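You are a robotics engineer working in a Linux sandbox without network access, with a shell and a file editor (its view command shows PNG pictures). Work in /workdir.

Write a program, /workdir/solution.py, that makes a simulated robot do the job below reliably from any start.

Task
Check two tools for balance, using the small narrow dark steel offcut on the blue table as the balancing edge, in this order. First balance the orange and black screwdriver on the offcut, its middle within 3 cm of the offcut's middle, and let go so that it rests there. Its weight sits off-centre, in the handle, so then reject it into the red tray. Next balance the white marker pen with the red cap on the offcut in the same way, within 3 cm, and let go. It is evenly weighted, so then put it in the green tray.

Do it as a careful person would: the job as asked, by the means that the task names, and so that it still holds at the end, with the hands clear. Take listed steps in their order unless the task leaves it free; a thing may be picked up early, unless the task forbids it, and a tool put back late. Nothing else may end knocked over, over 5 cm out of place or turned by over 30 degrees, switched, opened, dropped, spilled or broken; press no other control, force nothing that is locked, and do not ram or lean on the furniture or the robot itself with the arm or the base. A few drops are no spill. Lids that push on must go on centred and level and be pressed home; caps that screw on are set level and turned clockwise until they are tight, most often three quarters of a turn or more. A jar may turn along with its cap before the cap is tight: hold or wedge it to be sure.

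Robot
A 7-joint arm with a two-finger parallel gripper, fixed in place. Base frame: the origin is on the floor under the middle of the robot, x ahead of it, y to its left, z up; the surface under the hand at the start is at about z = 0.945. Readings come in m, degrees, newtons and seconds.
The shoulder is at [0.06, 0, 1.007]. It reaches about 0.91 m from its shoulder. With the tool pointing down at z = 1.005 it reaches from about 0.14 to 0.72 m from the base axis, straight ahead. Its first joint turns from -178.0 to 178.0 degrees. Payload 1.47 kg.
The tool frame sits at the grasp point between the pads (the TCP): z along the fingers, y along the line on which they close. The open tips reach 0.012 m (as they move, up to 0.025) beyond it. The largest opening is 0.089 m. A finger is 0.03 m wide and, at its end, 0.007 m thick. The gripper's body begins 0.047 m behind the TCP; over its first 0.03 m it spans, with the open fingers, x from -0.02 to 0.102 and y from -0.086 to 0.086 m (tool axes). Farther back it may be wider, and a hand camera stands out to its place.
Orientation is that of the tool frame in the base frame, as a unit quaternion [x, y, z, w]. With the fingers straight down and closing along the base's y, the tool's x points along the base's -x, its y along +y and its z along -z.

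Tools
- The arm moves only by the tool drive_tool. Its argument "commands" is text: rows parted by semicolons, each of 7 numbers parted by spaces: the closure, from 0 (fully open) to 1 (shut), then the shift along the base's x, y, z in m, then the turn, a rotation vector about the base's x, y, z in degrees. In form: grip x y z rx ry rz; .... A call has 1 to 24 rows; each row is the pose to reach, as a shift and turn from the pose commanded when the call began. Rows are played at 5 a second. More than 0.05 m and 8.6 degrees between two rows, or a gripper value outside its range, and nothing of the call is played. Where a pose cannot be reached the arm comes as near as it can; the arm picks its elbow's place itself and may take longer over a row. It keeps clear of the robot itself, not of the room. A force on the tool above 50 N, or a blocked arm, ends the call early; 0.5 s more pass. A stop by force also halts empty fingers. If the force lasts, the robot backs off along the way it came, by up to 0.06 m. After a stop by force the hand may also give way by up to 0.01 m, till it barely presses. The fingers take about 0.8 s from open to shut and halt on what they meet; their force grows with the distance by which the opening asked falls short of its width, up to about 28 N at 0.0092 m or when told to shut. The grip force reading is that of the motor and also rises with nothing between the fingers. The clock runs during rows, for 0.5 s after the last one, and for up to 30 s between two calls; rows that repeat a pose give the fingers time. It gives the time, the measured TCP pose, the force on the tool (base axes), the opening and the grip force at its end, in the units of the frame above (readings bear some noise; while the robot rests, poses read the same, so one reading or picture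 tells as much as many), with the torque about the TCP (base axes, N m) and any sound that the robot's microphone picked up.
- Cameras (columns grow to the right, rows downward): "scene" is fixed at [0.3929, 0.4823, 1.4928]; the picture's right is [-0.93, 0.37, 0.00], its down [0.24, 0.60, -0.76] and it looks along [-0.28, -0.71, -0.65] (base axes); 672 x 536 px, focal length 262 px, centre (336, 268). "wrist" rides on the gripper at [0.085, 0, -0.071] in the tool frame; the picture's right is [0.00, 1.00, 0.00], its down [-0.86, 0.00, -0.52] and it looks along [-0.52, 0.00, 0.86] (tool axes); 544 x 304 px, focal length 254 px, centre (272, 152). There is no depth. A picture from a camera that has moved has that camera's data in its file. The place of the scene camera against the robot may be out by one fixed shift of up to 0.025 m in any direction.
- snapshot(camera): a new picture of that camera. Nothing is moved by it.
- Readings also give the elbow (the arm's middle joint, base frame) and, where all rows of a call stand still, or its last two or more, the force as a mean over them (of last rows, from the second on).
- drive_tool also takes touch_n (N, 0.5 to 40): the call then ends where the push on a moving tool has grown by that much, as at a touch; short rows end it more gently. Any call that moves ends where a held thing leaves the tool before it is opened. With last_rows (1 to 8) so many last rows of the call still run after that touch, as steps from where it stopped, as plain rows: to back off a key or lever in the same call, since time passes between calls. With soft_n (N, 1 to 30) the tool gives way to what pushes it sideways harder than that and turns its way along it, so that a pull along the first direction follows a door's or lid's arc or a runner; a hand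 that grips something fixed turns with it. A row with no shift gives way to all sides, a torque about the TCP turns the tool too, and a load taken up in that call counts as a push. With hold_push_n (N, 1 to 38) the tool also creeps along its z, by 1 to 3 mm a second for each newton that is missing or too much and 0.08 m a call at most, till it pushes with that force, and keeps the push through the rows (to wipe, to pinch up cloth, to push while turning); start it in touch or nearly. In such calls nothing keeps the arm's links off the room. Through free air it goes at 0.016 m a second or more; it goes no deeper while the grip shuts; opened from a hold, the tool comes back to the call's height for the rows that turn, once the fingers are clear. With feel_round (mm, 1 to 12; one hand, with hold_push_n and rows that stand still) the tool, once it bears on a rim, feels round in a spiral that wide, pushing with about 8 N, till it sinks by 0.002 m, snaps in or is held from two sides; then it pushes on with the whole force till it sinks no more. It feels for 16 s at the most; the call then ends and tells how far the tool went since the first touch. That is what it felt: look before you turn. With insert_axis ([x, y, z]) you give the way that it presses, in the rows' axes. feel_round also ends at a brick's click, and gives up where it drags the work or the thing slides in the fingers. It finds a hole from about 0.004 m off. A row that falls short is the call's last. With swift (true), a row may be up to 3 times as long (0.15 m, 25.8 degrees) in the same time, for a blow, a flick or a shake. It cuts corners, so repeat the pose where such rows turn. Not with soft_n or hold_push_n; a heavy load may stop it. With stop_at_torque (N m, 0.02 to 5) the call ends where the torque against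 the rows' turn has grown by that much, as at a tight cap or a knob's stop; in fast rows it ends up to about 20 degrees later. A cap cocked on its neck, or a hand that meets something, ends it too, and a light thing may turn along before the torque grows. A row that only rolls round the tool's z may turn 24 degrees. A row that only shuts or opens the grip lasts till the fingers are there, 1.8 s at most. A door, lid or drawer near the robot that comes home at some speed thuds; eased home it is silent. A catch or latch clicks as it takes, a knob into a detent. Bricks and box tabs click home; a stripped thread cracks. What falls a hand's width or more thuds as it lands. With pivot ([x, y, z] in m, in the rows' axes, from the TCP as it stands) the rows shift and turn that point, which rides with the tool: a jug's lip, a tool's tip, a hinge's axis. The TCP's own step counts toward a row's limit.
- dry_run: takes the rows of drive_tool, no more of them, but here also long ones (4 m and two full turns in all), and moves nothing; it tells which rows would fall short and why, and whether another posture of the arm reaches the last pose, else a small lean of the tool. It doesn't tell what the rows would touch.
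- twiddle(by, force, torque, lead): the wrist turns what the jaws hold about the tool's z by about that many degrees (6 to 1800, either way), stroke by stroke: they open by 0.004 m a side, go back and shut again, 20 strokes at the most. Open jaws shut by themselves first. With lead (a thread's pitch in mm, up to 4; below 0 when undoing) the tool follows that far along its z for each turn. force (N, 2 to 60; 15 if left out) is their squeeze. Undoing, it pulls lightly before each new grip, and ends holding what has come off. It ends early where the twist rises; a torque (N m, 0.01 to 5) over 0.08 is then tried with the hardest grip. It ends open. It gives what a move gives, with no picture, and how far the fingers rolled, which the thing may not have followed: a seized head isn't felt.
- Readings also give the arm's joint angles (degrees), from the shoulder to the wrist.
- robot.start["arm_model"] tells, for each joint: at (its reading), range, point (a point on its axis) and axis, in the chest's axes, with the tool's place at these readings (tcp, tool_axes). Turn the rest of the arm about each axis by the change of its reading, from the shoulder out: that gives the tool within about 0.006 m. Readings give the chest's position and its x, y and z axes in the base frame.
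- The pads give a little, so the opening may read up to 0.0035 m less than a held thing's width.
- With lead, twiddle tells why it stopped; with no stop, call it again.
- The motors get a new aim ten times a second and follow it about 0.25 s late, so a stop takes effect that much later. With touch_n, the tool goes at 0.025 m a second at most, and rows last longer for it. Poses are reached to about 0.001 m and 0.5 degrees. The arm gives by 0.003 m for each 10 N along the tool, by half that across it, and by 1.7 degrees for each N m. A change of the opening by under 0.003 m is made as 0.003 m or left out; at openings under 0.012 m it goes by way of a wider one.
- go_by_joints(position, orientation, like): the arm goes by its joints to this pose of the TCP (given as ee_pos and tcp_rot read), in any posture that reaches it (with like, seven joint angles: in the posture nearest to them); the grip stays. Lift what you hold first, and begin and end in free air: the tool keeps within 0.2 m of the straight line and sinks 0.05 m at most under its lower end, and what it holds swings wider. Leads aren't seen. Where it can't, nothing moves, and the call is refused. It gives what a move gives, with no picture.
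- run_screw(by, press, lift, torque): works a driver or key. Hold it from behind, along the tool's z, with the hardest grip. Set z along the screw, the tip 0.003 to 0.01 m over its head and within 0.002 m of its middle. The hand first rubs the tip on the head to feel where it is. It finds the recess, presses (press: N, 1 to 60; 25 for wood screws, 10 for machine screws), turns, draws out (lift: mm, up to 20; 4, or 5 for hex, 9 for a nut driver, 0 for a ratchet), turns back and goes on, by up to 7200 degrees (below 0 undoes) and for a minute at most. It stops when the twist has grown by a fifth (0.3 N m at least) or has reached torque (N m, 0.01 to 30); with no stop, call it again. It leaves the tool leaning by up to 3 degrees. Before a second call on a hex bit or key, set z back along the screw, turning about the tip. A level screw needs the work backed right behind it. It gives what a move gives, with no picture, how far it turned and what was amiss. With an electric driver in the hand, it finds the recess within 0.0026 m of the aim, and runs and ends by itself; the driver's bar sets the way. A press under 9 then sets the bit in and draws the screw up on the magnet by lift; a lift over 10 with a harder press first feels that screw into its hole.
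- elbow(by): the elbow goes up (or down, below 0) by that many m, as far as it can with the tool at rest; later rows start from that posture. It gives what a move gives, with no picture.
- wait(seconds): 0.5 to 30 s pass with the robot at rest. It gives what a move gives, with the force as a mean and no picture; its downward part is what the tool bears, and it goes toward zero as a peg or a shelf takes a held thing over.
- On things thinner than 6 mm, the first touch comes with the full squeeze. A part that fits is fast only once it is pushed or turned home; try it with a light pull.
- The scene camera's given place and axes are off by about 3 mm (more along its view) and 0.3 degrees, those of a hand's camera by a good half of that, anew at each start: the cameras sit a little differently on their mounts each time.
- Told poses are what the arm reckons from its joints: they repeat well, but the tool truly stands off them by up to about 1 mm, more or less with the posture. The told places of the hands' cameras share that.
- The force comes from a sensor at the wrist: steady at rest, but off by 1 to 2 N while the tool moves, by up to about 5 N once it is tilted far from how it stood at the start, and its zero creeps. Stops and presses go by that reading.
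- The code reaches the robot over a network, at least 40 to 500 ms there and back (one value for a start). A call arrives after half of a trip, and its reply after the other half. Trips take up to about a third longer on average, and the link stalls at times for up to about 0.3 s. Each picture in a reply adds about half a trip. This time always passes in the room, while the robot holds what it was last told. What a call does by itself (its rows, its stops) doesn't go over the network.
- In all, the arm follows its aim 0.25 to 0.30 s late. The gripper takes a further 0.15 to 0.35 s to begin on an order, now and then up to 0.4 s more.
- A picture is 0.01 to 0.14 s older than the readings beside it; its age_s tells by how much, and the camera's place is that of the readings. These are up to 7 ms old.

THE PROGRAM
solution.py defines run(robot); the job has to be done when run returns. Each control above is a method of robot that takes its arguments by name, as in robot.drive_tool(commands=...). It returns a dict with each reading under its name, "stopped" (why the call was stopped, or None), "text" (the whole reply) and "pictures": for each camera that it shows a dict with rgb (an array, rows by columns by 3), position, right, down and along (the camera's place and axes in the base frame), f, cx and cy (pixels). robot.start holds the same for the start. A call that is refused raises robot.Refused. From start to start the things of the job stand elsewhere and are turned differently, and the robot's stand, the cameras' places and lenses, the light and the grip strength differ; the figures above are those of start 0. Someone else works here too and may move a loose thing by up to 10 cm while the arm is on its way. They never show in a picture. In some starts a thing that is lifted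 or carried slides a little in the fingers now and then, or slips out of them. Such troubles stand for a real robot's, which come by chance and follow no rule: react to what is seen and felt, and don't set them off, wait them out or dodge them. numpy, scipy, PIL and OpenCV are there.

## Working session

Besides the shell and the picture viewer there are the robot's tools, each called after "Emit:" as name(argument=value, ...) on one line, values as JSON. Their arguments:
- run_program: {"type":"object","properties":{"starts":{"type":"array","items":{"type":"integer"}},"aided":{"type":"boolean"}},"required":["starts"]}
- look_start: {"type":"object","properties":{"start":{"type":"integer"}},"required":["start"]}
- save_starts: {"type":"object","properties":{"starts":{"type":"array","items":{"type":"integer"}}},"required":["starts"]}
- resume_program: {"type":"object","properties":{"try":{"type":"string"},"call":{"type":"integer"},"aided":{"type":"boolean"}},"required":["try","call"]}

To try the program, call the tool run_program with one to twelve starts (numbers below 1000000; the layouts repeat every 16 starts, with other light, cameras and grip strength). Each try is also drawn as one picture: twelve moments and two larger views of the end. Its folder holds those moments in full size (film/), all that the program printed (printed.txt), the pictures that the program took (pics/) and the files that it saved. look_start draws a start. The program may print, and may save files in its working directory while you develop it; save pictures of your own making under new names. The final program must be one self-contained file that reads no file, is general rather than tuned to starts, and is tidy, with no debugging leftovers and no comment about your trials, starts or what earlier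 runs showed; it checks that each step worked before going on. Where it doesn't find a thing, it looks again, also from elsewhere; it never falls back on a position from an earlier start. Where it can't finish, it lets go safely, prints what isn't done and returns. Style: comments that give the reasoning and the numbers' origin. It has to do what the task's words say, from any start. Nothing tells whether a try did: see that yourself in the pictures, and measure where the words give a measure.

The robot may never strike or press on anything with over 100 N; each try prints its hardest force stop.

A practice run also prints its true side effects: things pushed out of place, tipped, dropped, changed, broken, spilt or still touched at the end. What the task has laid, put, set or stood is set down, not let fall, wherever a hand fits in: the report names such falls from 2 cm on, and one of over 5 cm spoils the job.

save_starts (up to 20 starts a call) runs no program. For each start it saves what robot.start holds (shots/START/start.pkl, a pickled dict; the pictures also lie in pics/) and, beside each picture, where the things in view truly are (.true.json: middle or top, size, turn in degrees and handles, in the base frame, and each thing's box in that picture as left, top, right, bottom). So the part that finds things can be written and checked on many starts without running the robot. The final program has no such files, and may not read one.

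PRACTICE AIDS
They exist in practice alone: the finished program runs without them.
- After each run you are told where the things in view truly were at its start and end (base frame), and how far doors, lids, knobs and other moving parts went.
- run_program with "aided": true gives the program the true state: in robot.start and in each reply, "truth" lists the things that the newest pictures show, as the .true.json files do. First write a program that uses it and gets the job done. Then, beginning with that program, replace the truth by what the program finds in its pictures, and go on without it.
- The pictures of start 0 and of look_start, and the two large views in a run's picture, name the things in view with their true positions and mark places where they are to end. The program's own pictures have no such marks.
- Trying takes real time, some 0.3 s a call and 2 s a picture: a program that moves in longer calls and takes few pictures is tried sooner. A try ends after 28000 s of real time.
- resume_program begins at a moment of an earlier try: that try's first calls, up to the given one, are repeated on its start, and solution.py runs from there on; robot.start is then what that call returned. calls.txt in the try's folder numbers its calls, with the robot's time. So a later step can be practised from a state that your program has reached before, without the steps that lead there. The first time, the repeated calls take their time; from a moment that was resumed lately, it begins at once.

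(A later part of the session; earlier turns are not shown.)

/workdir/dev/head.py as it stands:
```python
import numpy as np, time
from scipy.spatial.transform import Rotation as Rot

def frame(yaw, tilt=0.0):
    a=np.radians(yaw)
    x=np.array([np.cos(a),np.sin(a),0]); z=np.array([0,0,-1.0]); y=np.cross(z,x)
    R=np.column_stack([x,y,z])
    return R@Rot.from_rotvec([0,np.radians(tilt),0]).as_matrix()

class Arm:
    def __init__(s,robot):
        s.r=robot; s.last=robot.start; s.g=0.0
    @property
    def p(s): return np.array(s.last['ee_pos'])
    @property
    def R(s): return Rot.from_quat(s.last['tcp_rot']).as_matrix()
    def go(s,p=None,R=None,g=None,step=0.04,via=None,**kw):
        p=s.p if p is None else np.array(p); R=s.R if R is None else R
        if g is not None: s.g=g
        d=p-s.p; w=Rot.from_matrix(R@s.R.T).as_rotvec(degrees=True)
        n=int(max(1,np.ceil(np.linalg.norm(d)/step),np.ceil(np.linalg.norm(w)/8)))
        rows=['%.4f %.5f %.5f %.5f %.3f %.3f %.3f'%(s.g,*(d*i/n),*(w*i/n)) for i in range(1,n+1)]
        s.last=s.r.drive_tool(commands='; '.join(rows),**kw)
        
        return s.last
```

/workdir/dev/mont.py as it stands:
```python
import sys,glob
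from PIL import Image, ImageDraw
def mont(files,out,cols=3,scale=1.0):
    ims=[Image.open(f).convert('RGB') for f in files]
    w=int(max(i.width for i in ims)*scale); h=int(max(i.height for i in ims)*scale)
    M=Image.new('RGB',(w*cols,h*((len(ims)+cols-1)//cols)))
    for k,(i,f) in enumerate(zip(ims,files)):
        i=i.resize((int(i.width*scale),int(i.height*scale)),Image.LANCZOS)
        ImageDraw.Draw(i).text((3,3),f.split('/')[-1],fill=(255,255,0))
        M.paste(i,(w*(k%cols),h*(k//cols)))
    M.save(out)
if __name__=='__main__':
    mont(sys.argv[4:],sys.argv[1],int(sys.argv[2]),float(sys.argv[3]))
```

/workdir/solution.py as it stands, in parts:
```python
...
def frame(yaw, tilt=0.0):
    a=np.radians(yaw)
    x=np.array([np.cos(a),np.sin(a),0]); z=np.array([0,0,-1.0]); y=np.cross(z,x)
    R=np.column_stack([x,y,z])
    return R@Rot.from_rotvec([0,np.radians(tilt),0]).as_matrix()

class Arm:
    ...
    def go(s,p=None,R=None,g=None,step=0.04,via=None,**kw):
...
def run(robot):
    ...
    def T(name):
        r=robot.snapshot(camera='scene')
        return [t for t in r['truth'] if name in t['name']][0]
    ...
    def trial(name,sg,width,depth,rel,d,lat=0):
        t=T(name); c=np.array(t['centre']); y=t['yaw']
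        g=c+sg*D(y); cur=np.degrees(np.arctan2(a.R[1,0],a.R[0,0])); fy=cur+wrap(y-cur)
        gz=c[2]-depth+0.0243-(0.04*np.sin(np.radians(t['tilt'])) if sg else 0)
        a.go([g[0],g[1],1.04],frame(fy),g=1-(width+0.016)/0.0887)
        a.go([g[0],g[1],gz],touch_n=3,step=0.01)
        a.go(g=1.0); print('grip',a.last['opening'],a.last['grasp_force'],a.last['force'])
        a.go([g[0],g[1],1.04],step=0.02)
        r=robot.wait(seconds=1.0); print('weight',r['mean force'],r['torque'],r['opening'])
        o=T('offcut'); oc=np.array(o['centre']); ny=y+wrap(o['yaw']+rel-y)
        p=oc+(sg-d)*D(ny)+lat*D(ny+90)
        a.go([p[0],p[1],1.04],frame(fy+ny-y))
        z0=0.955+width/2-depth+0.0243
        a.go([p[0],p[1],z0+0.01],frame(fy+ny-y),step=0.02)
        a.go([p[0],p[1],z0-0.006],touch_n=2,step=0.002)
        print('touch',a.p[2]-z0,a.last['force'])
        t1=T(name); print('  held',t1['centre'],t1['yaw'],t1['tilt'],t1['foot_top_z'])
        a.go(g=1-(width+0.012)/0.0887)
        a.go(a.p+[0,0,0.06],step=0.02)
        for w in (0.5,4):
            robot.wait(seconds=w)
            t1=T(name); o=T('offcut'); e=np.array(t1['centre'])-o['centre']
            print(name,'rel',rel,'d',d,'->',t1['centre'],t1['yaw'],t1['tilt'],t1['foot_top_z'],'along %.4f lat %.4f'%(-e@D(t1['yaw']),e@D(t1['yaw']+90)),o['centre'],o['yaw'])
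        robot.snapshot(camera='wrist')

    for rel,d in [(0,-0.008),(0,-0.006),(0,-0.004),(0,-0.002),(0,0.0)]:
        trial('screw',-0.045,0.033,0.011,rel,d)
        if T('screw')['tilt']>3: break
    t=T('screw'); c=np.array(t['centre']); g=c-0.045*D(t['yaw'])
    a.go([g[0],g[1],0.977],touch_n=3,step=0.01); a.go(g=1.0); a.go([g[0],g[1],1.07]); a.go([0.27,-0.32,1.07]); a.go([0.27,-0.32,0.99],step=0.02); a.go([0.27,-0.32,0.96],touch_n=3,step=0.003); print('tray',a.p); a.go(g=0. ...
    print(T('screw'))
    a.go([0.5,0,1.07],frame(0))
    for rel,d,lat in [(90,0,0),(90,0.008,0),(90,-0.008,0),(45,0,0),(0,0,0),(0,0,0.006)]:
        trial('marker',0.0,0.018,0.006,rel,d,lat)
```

View /workdir/pics/m.png

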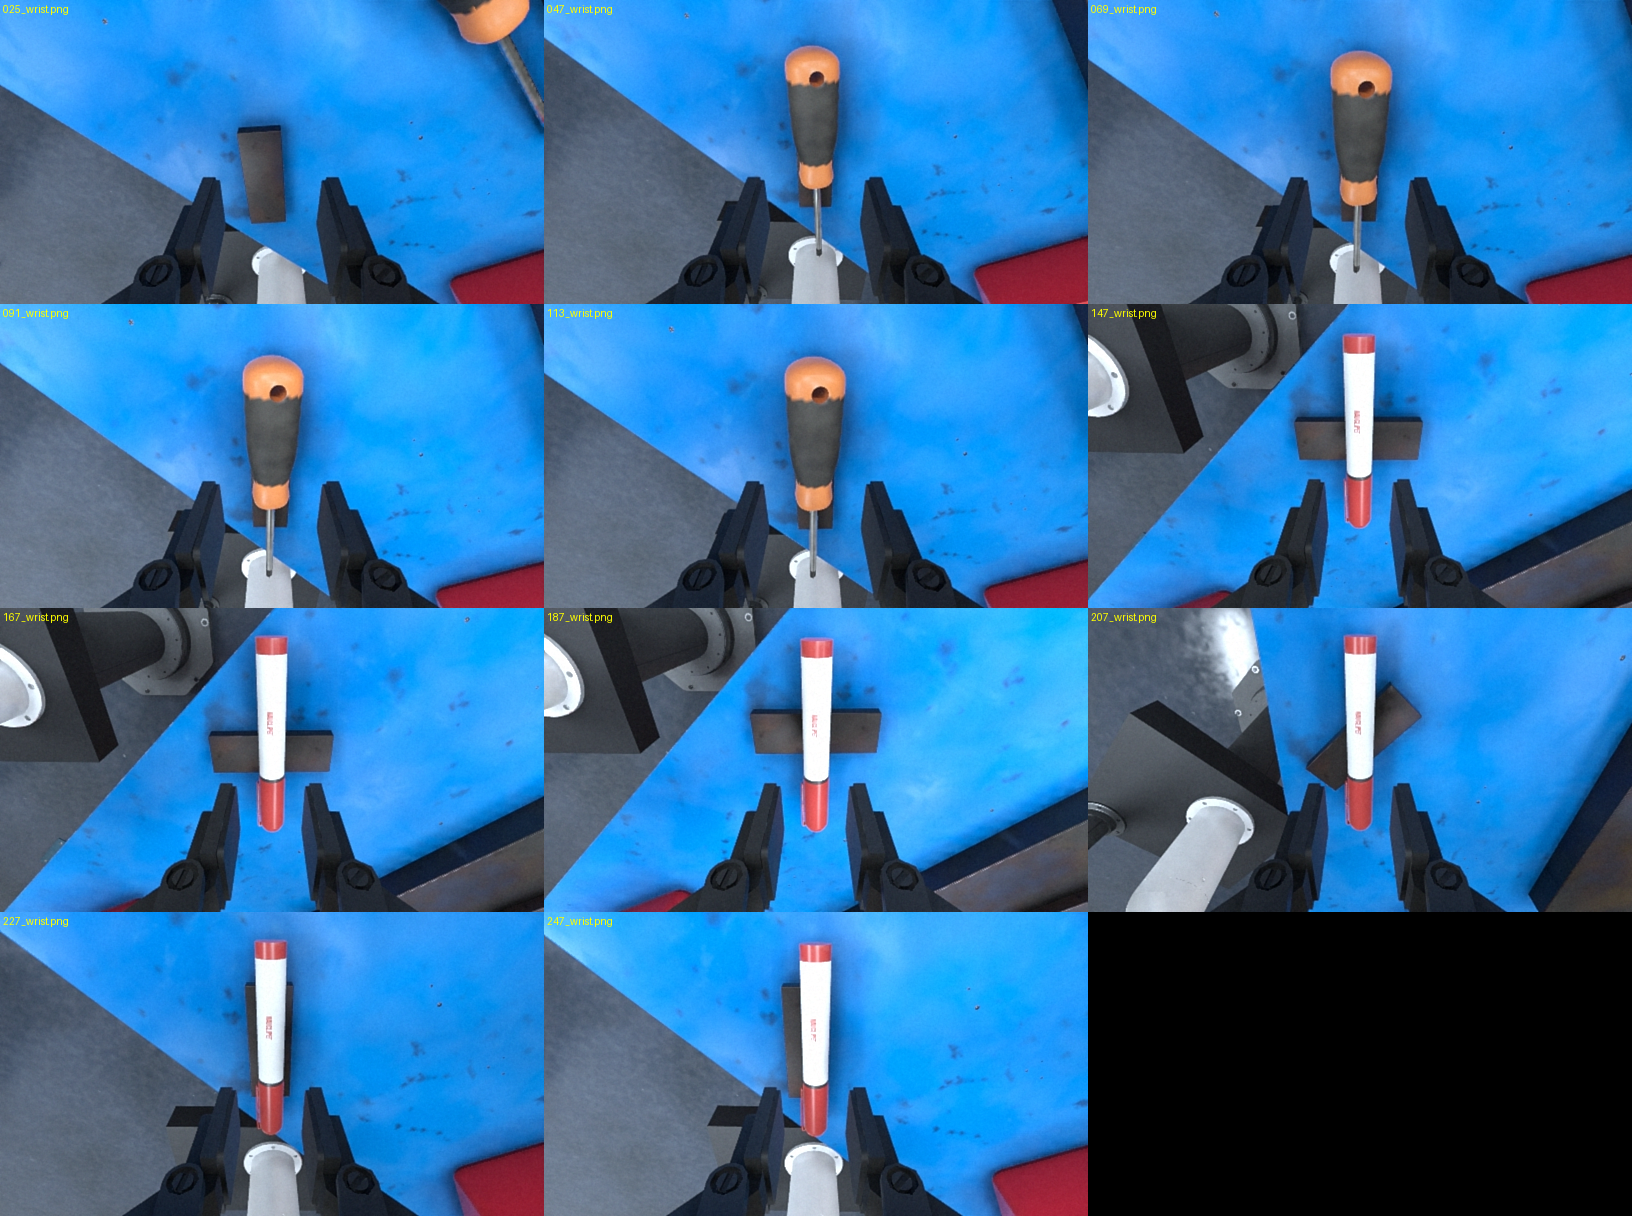

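```bash
cd /workdir; head -30 runs/006_start0/calls.txt | tr '\n' ';'; python3 dev/mont.py pics/m.png 3 1.0 $(ls runs/006_start0/pics/*scene.png | head -6); python3 - <<'EOF'
s=open('solution.py').read()
s=s.replace("-(0.04*np.sin(np.radians(t['tilt'])) if sg else 0)","")
s=s.replace("t=T(name); c=np.array(t['centre']); y=t['yaw']","t=T(name); c=np.array(t['centre']); y=t['yaw']\n        if t['tilt']>3: raise SystemExit")
s=s[:s.index("    for rel,d in")]+'''
    t=T('screw'); a.go([t['centre'][0]+0.02,t['centre'][1]+0.02,1.04],frame(45)); print(T('screw'))
    a.go([t['centre'][0]+0.02,t['centre'][1]+0.02,1.01],frame(45)); print(T('screw'))
    for rel,d in [(45,-0.018),(60,-0.02),(90,-0.022),(90,-0.019),(90,-0.016),(90,-0.013),(90,-0.010),(90,-0.025)]:
        trial('screw',-0.04,0.033,0.011,rel,d)
'''
open('solution.py','w').write(s)
EOF
```

```text
1 3.2 s drive_tool;2 6.3 s drive_tool;3 6.5 s snapshot;4 8.3 s drive_tool;5 11.8 s drive_tool;6 13.4 s drive_tool;7 14.8 s drive_tool;8 16.4 s wait;9 16.5 s snapshot;10 18.4 s drive_tool;11 19.6 s drive_tool;12 22.0 s drive_tool;13 22.1 s snapshot;14 23.6 s drive_tool;15 25.0 s drive_tool;16 26.1 s wait;17 26.2 s snapshot;18 26.4 s snapshot;19 31.0 s wait;20 31.1 s snapshot;21 31.3 s snapshot;22 31.4 s snapshot;23 31.6 s snapshot;24 31.9 s snapshot;25 33.9 s drive_tool;26 36.8 s drive_tool;27 38.2 s drive_tool;28 39.4 s drive_tool;29 41.0 s wait;30 41.1 s snapshot;
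```

View /workdir/pics/m.png

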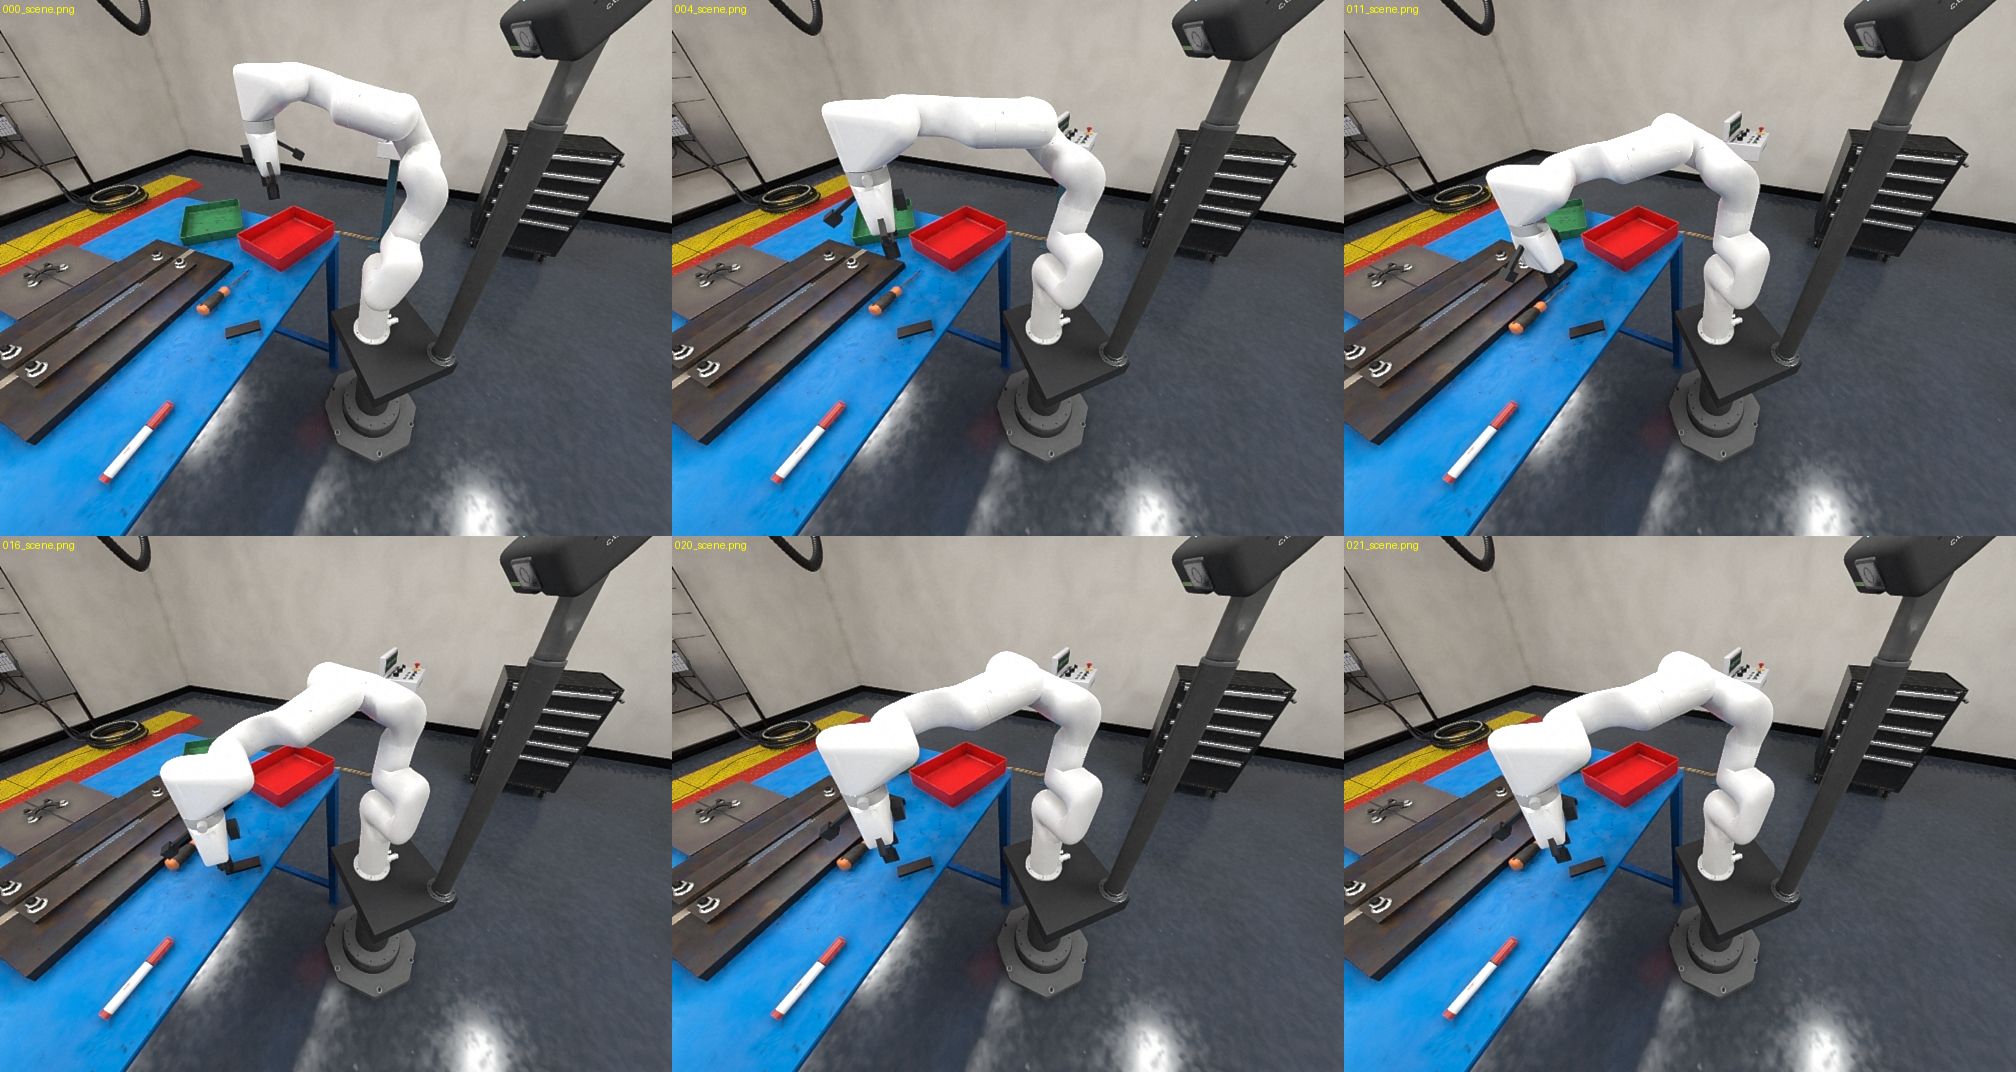

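Emit:
run_program(starts=[0], aided=true)

```text
start 0: the program ran to its end; ended at 148 s after 128 calls; force stops 0; side effects: none; picture: runs/007_start0/film.png
truly, at the start (base frame, m): cross screwdriver middle [0.479, -0.154, 0.96], turned -135.0 degrees; steel offcut middle [0.453, 0.006, 0.95], turned -2.0 degrees; red scrap tray middle [0.246, -0.338, 0.975], turned 29.0 degrees; marker pen middle [0.658, 0.19, 0.954], turned -135.0 degrees; green finished work tray middle [0.497, -0.578, 0.965], turned -92.0 degrees; flange nut middle [0.598, -0.287, 0.99], turned -135.0 degrees; flange nut middle [0.669, -0.358, 0.99], turned -135.0 degrees
truly, at the end (base frame, m): cross screwdriver middle [0.452, -0.006, 0.971], turned -93.0 degrees; steel offcut middle [0.453, 0.006, 0.95], turned -2.0 degrees; red scrap tray middle [0.246, -0.338, 0.975], turned 29.0 degrees; marker pen middle [0.658, 0.19, 0.954], turned -135.0 degrees; clamp bar middle [0.731, -0.154, 0.978], turned -135.0 degrees; flange nut middle [0.598, -0.287, 0.99], turned -135.0 degrees; steel clamping fixture middle [0.767, -0.189, 0.976], turned -135.0 degrees; flange nut middle [0.864, -0.021, 0.99], turned -135.0 degrees; steel coupon middle [0.793, -0.216, 0.971], turned -135.0 degrees; clamp bar middle [0.802, -0.225, 0.978], turned -135.0 degrees; flange nut middle [0.669, -0.358, 0.99], turned -135.0 degrees
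88] [0.02, -0.03, 0.0] 0.0331
touch -0.0016999999999999238 [0.0, 0.2, 0.5]
  held [0.44, -0.006, 0.97] -138.0 1 [0.954, 0.987]
screw rel 45 d -0.018 -> [0.44, -0.006, 0.97] -138.0 0 [0.955, 0.986] along -0.0177 lat 0.0002 [0.453, 0.006, 0.95] -2.0
screw rel 45 d -0.018 -> [0.44, -0.006, 0.97] -138.0 0 [0.955, 0.986] along -0.0177 lat 0.0002 [0.453, 0.006, 0.95] -2.0
grip 0.0331 28.4 [0.0, 0.3, 0.3]
weight [0.1, 0.08, -0.87] [0.02, 0.0, 0.0] 0.0331
touch -0.0018999999999999018 [-0.1, 0.1, 0.3]
  held [0.443, -0.01, 0.97] -122.0 0 [0.955, 0.986]
screw rel 60 d -0.02 -> [0.443, -0.01, 0.97] -122.0 0 [0.955, 0.986] along -0.0189 lat -0.0000 [0.453, 0.006, 0.95] -2.0
screw rel 60 d -0.02 -> [0.443, -0.01, 0.97] -122.0 0 [0.955, 0.986] along -0.0189 lat -0.0000 [0.453, 0.006, 0.95] -2.0
grip 0.0331 27.7 [0.0, 0.0, 0.3]
weight [0.04, 0.11, -0.7] [0.0, 0.0, 0.01] 0.0331
touch -0.0012999999999998568 [-0.4, 0.5, 0.3]
  held [0.452, -0.016, 0.97] -93.0 1 [0.954, 0.986]
screw rel 90 d -0.022 -> [0.452, -0.016, 0.971] -93.0 1 [0.954, 0.987] along -0.0220 lat 0.0002 [0.453, 0.006, 0.95] -2.0
screw rel 90 d -0.022 -> [0.452, -0.016, 0.971] -93.0 1 [0.954, 0.987] along -0.0220 lat 0.0002 [0.453, 0.006, 0.95] -2.0
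grip 0.0331 27.8 [-0.4, -0.3, 0.3]
weight [0.04, 0.03, -0.79] [0.02, -0.01, 0.0] 0.0331
touch -0.0012999999999998568 [0.0, -0.2, -0.6]
  held [0.453, -0.013, 0.971] -92.0 2 [0.952, 0.989]
screw rel 90 d -0.019 -> [0.453, -0.013, 0.971] -92.0 2 [0.953, 0.989] along -0.0190 lat 0.0007 [0.453, 0.006, 0.95] -2.0
screw rel 90 d -0.019 -> [0.453, -0.013, 0.971] -92.0 2 [0.953, 0.989] along -0.0190 lat 0.0007 [0.453, 0.006, 0.95] -2.0
grip 0.0331 28.4 [-0.2, -0.2, 0.1]
weight [0.0, -0.23, -0.67] [0.05, 0.01, 0.0] 0.0331
touch -0.0006999999999999229 [-0.3, 0.3, 0.2]
  held [0.453, -0.01, 0.971] -92.0 2 [0.952, 0.99]
screw rel 90 d -0.016 -> [0.453, -0.01, 0.971] -92.0 2 [0.951, 0.99] along -0.0160 lat 0.0006 [0.453, 0.006, 0.95] -2.0
screw rel 90 d -0.016 -> [0.453, -0.01, 0.971] -92.0 2 [0.951, 0.99] along -0.0160 lat 0.0006 [0.453, 0.006, 0.95] -2.0
grip 0.0337 28.0 [0.3, 0.2, 0.6]
weight [0.1, 0.05, -0.66] [0.0, 0.01, 0.01] 0.0337
touch 0.000200000000000089 [-0.1, 0.2, 0.3]
  held [0.452, -0.007, 0.971] -93.0 2 [0.952, 0.989]
screw rel 90 d -0.013 -> [0.452, -0.006, 0.971] -93.0 4 [0.949, 0.993] along -0.0120 lat -0.0004 [0.453, 0.006, 0.95] -2.0
screw rel 90 d -0.013 -> [0.452, -0.006, 0.971] -93.0 4 [0.949, 0.993] along -0.0120 lat -0.0004 [0.453, 0.006, 0.95] -2.0
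```

```bash
cd /workdir; cat runs/007_start0/printed.txt | cut -c1-160 | grep -v weight | uniq
```

```text
{'name': 'cross screwdriver', 'centre': [0.479, -0.154, 0.96], 'size': [0.204, 0.034, 0.031], 'yaw': -135.0, 'tilt': 0, 'foot_top_z': [0.945, 0.976], 'handles':
grip 0.0331 28.3 [0.4, 0.0, 0.1]
touch -0.0016999999999999238 [0.0, 0.2, 0.5]
  held [0.44, -0.006, 0.97] -138.0 1 [0.954, 0.987]
screw rel 45 d -0.018 -> [0.44, -0.006, 0.97] -138.0 0 [0.955, 0.986] along -0.0177 lat 0.0002 [0.453, 0.006, 0.95] -2.0
grip 0.0331 28.4 [0.0, 0.3, 0.3]
touch -0.0018999999999999018 [-0.1, 0.1, 0.3]
  held [0.443, -0.01, 0.97] -122.0 0 [0.955, 0.986]
screw rel 60 d -0.02 -> [0.443, -0.01, 0.97] -122.0 0 [0.955, 0.986] along -0.0189 lat -0.0000 [0.453, 0.006, 0.95] -2.0
grip 0.0331 27.7 [0.0, 0.0, 0.3]
touch -0.0012999999999998568 [-0.4, 0.5, 0.3]
  held [0.452, -0.016, 0.97] -93.0 1 [0.954, 0.986]
screw rel 90 d -0.022 -> [0.452, -0.016, 0.971] -93.0 1 [0.954, 0.987] along -0.0220 lat 0.0002 [0.453, 0.006, 0.95] -2.0
grip 0.0331 27.8 [-0.4, -0.3, 0.3]
touch -0.0012999999999998568 [0.0, -0.2, -0.6]
  held [0.453, -0.013, 0.971] -92.0 2 [0.952, 0.989]
screw rel 90 d -0.019 -> [0.453, -0.013, 0.971] -92.0 2 [0.953, 0.989] along -0.0190 lat 0.0007 [0.453, 0.006, 0.95] -2.0
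grip 0.0331 28.4 [-0.2, -0.2, 0.1]
touch -0.0006999999999999229 [-0.3, 0.3, 0.2]
  held [0.453, -0.01, 0.971] -92.0 2 [0.952, 0.99]
screw rel 90 d -0.016 -> [0.453, -0.01, 0.971] -92.0 2 [0.951, 0.99] along -0.0160 lat 0.0006 [0.453, 0.006, 0.95] -2.0
grip 0.0337 28.0 [0.3, 0.2, 0.6]
touch 0.000200000000000089 [-0.1, 0.2, 0.3]
  held [0.452, -0.007, 0.971] -93.0 2 [0.952, 0.989]
screw rel 90 d -0.013 -> [0.452, -0.006, 0.971] -93.0 4 [0.949, 0.993] along -0.0120 lat -0.0004 [0.453, 0.006, 0.95] -2.0
```

```bash
cd /workdir; cat dev/head.py > solution.py; cat >> solution.py <<'EOF'
import json
def run(robot):
    a=Arm(robot)
    T={t['name']:t for t in robot.start['truth']}
    log=[]
    def snap(tag):
        r=robot.snapshot(camera='wrist')
        for t in r['truth']: T[t['name']]=t
        log.append(dict(tag=tag,truth=r['truth'],pos=list(r['pictures']['wrist']['position']),opening=a.last['opening'],ee=a.last['ee_pos'],rot=a.last['tcp_rot']))
    first=True
    for name,dist in [('green finished work tray',0.33),('red scrap tray',0.35),('steel offcut',0.22),('marker pen',0.22),('cross screwdriver',0.22)]:
        if name not in T: continue
        c=np.array(T[name]['centre']); az=np.degrees(np.arctan2(c[1],c[0]-0.06)); r=np.hypot(c[0]-0.06,c[1])
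        R=frame(az,31*np.clip((r-0.3)/0.25,0,1))
        v=R@np.array([-0.40,0,0.917])
        for side in ([0] if 'tray' in name else [-0.05,0.05]):
            p=c-dist*v-R@np.array([0.085,side,-0.071])
            if first:
                q=robot.go_by_joints(position=p.tolist(),orientation=Rot.from_matrix(R).as_quat().tolist(),like=[az,0,0,90,0,70,0]); a.last=q; first=False
                print(q['t'],q['joint angles'],q['ee_pos'],p)
            else:
                a.go(p,R); print(name,a.last['joint angles'],np.round(a.p-p,3),a.last['stopped'])
            snap(name)
    json.dump(log,open('log.json','w'))
EOF
```

```text
(no output)
```

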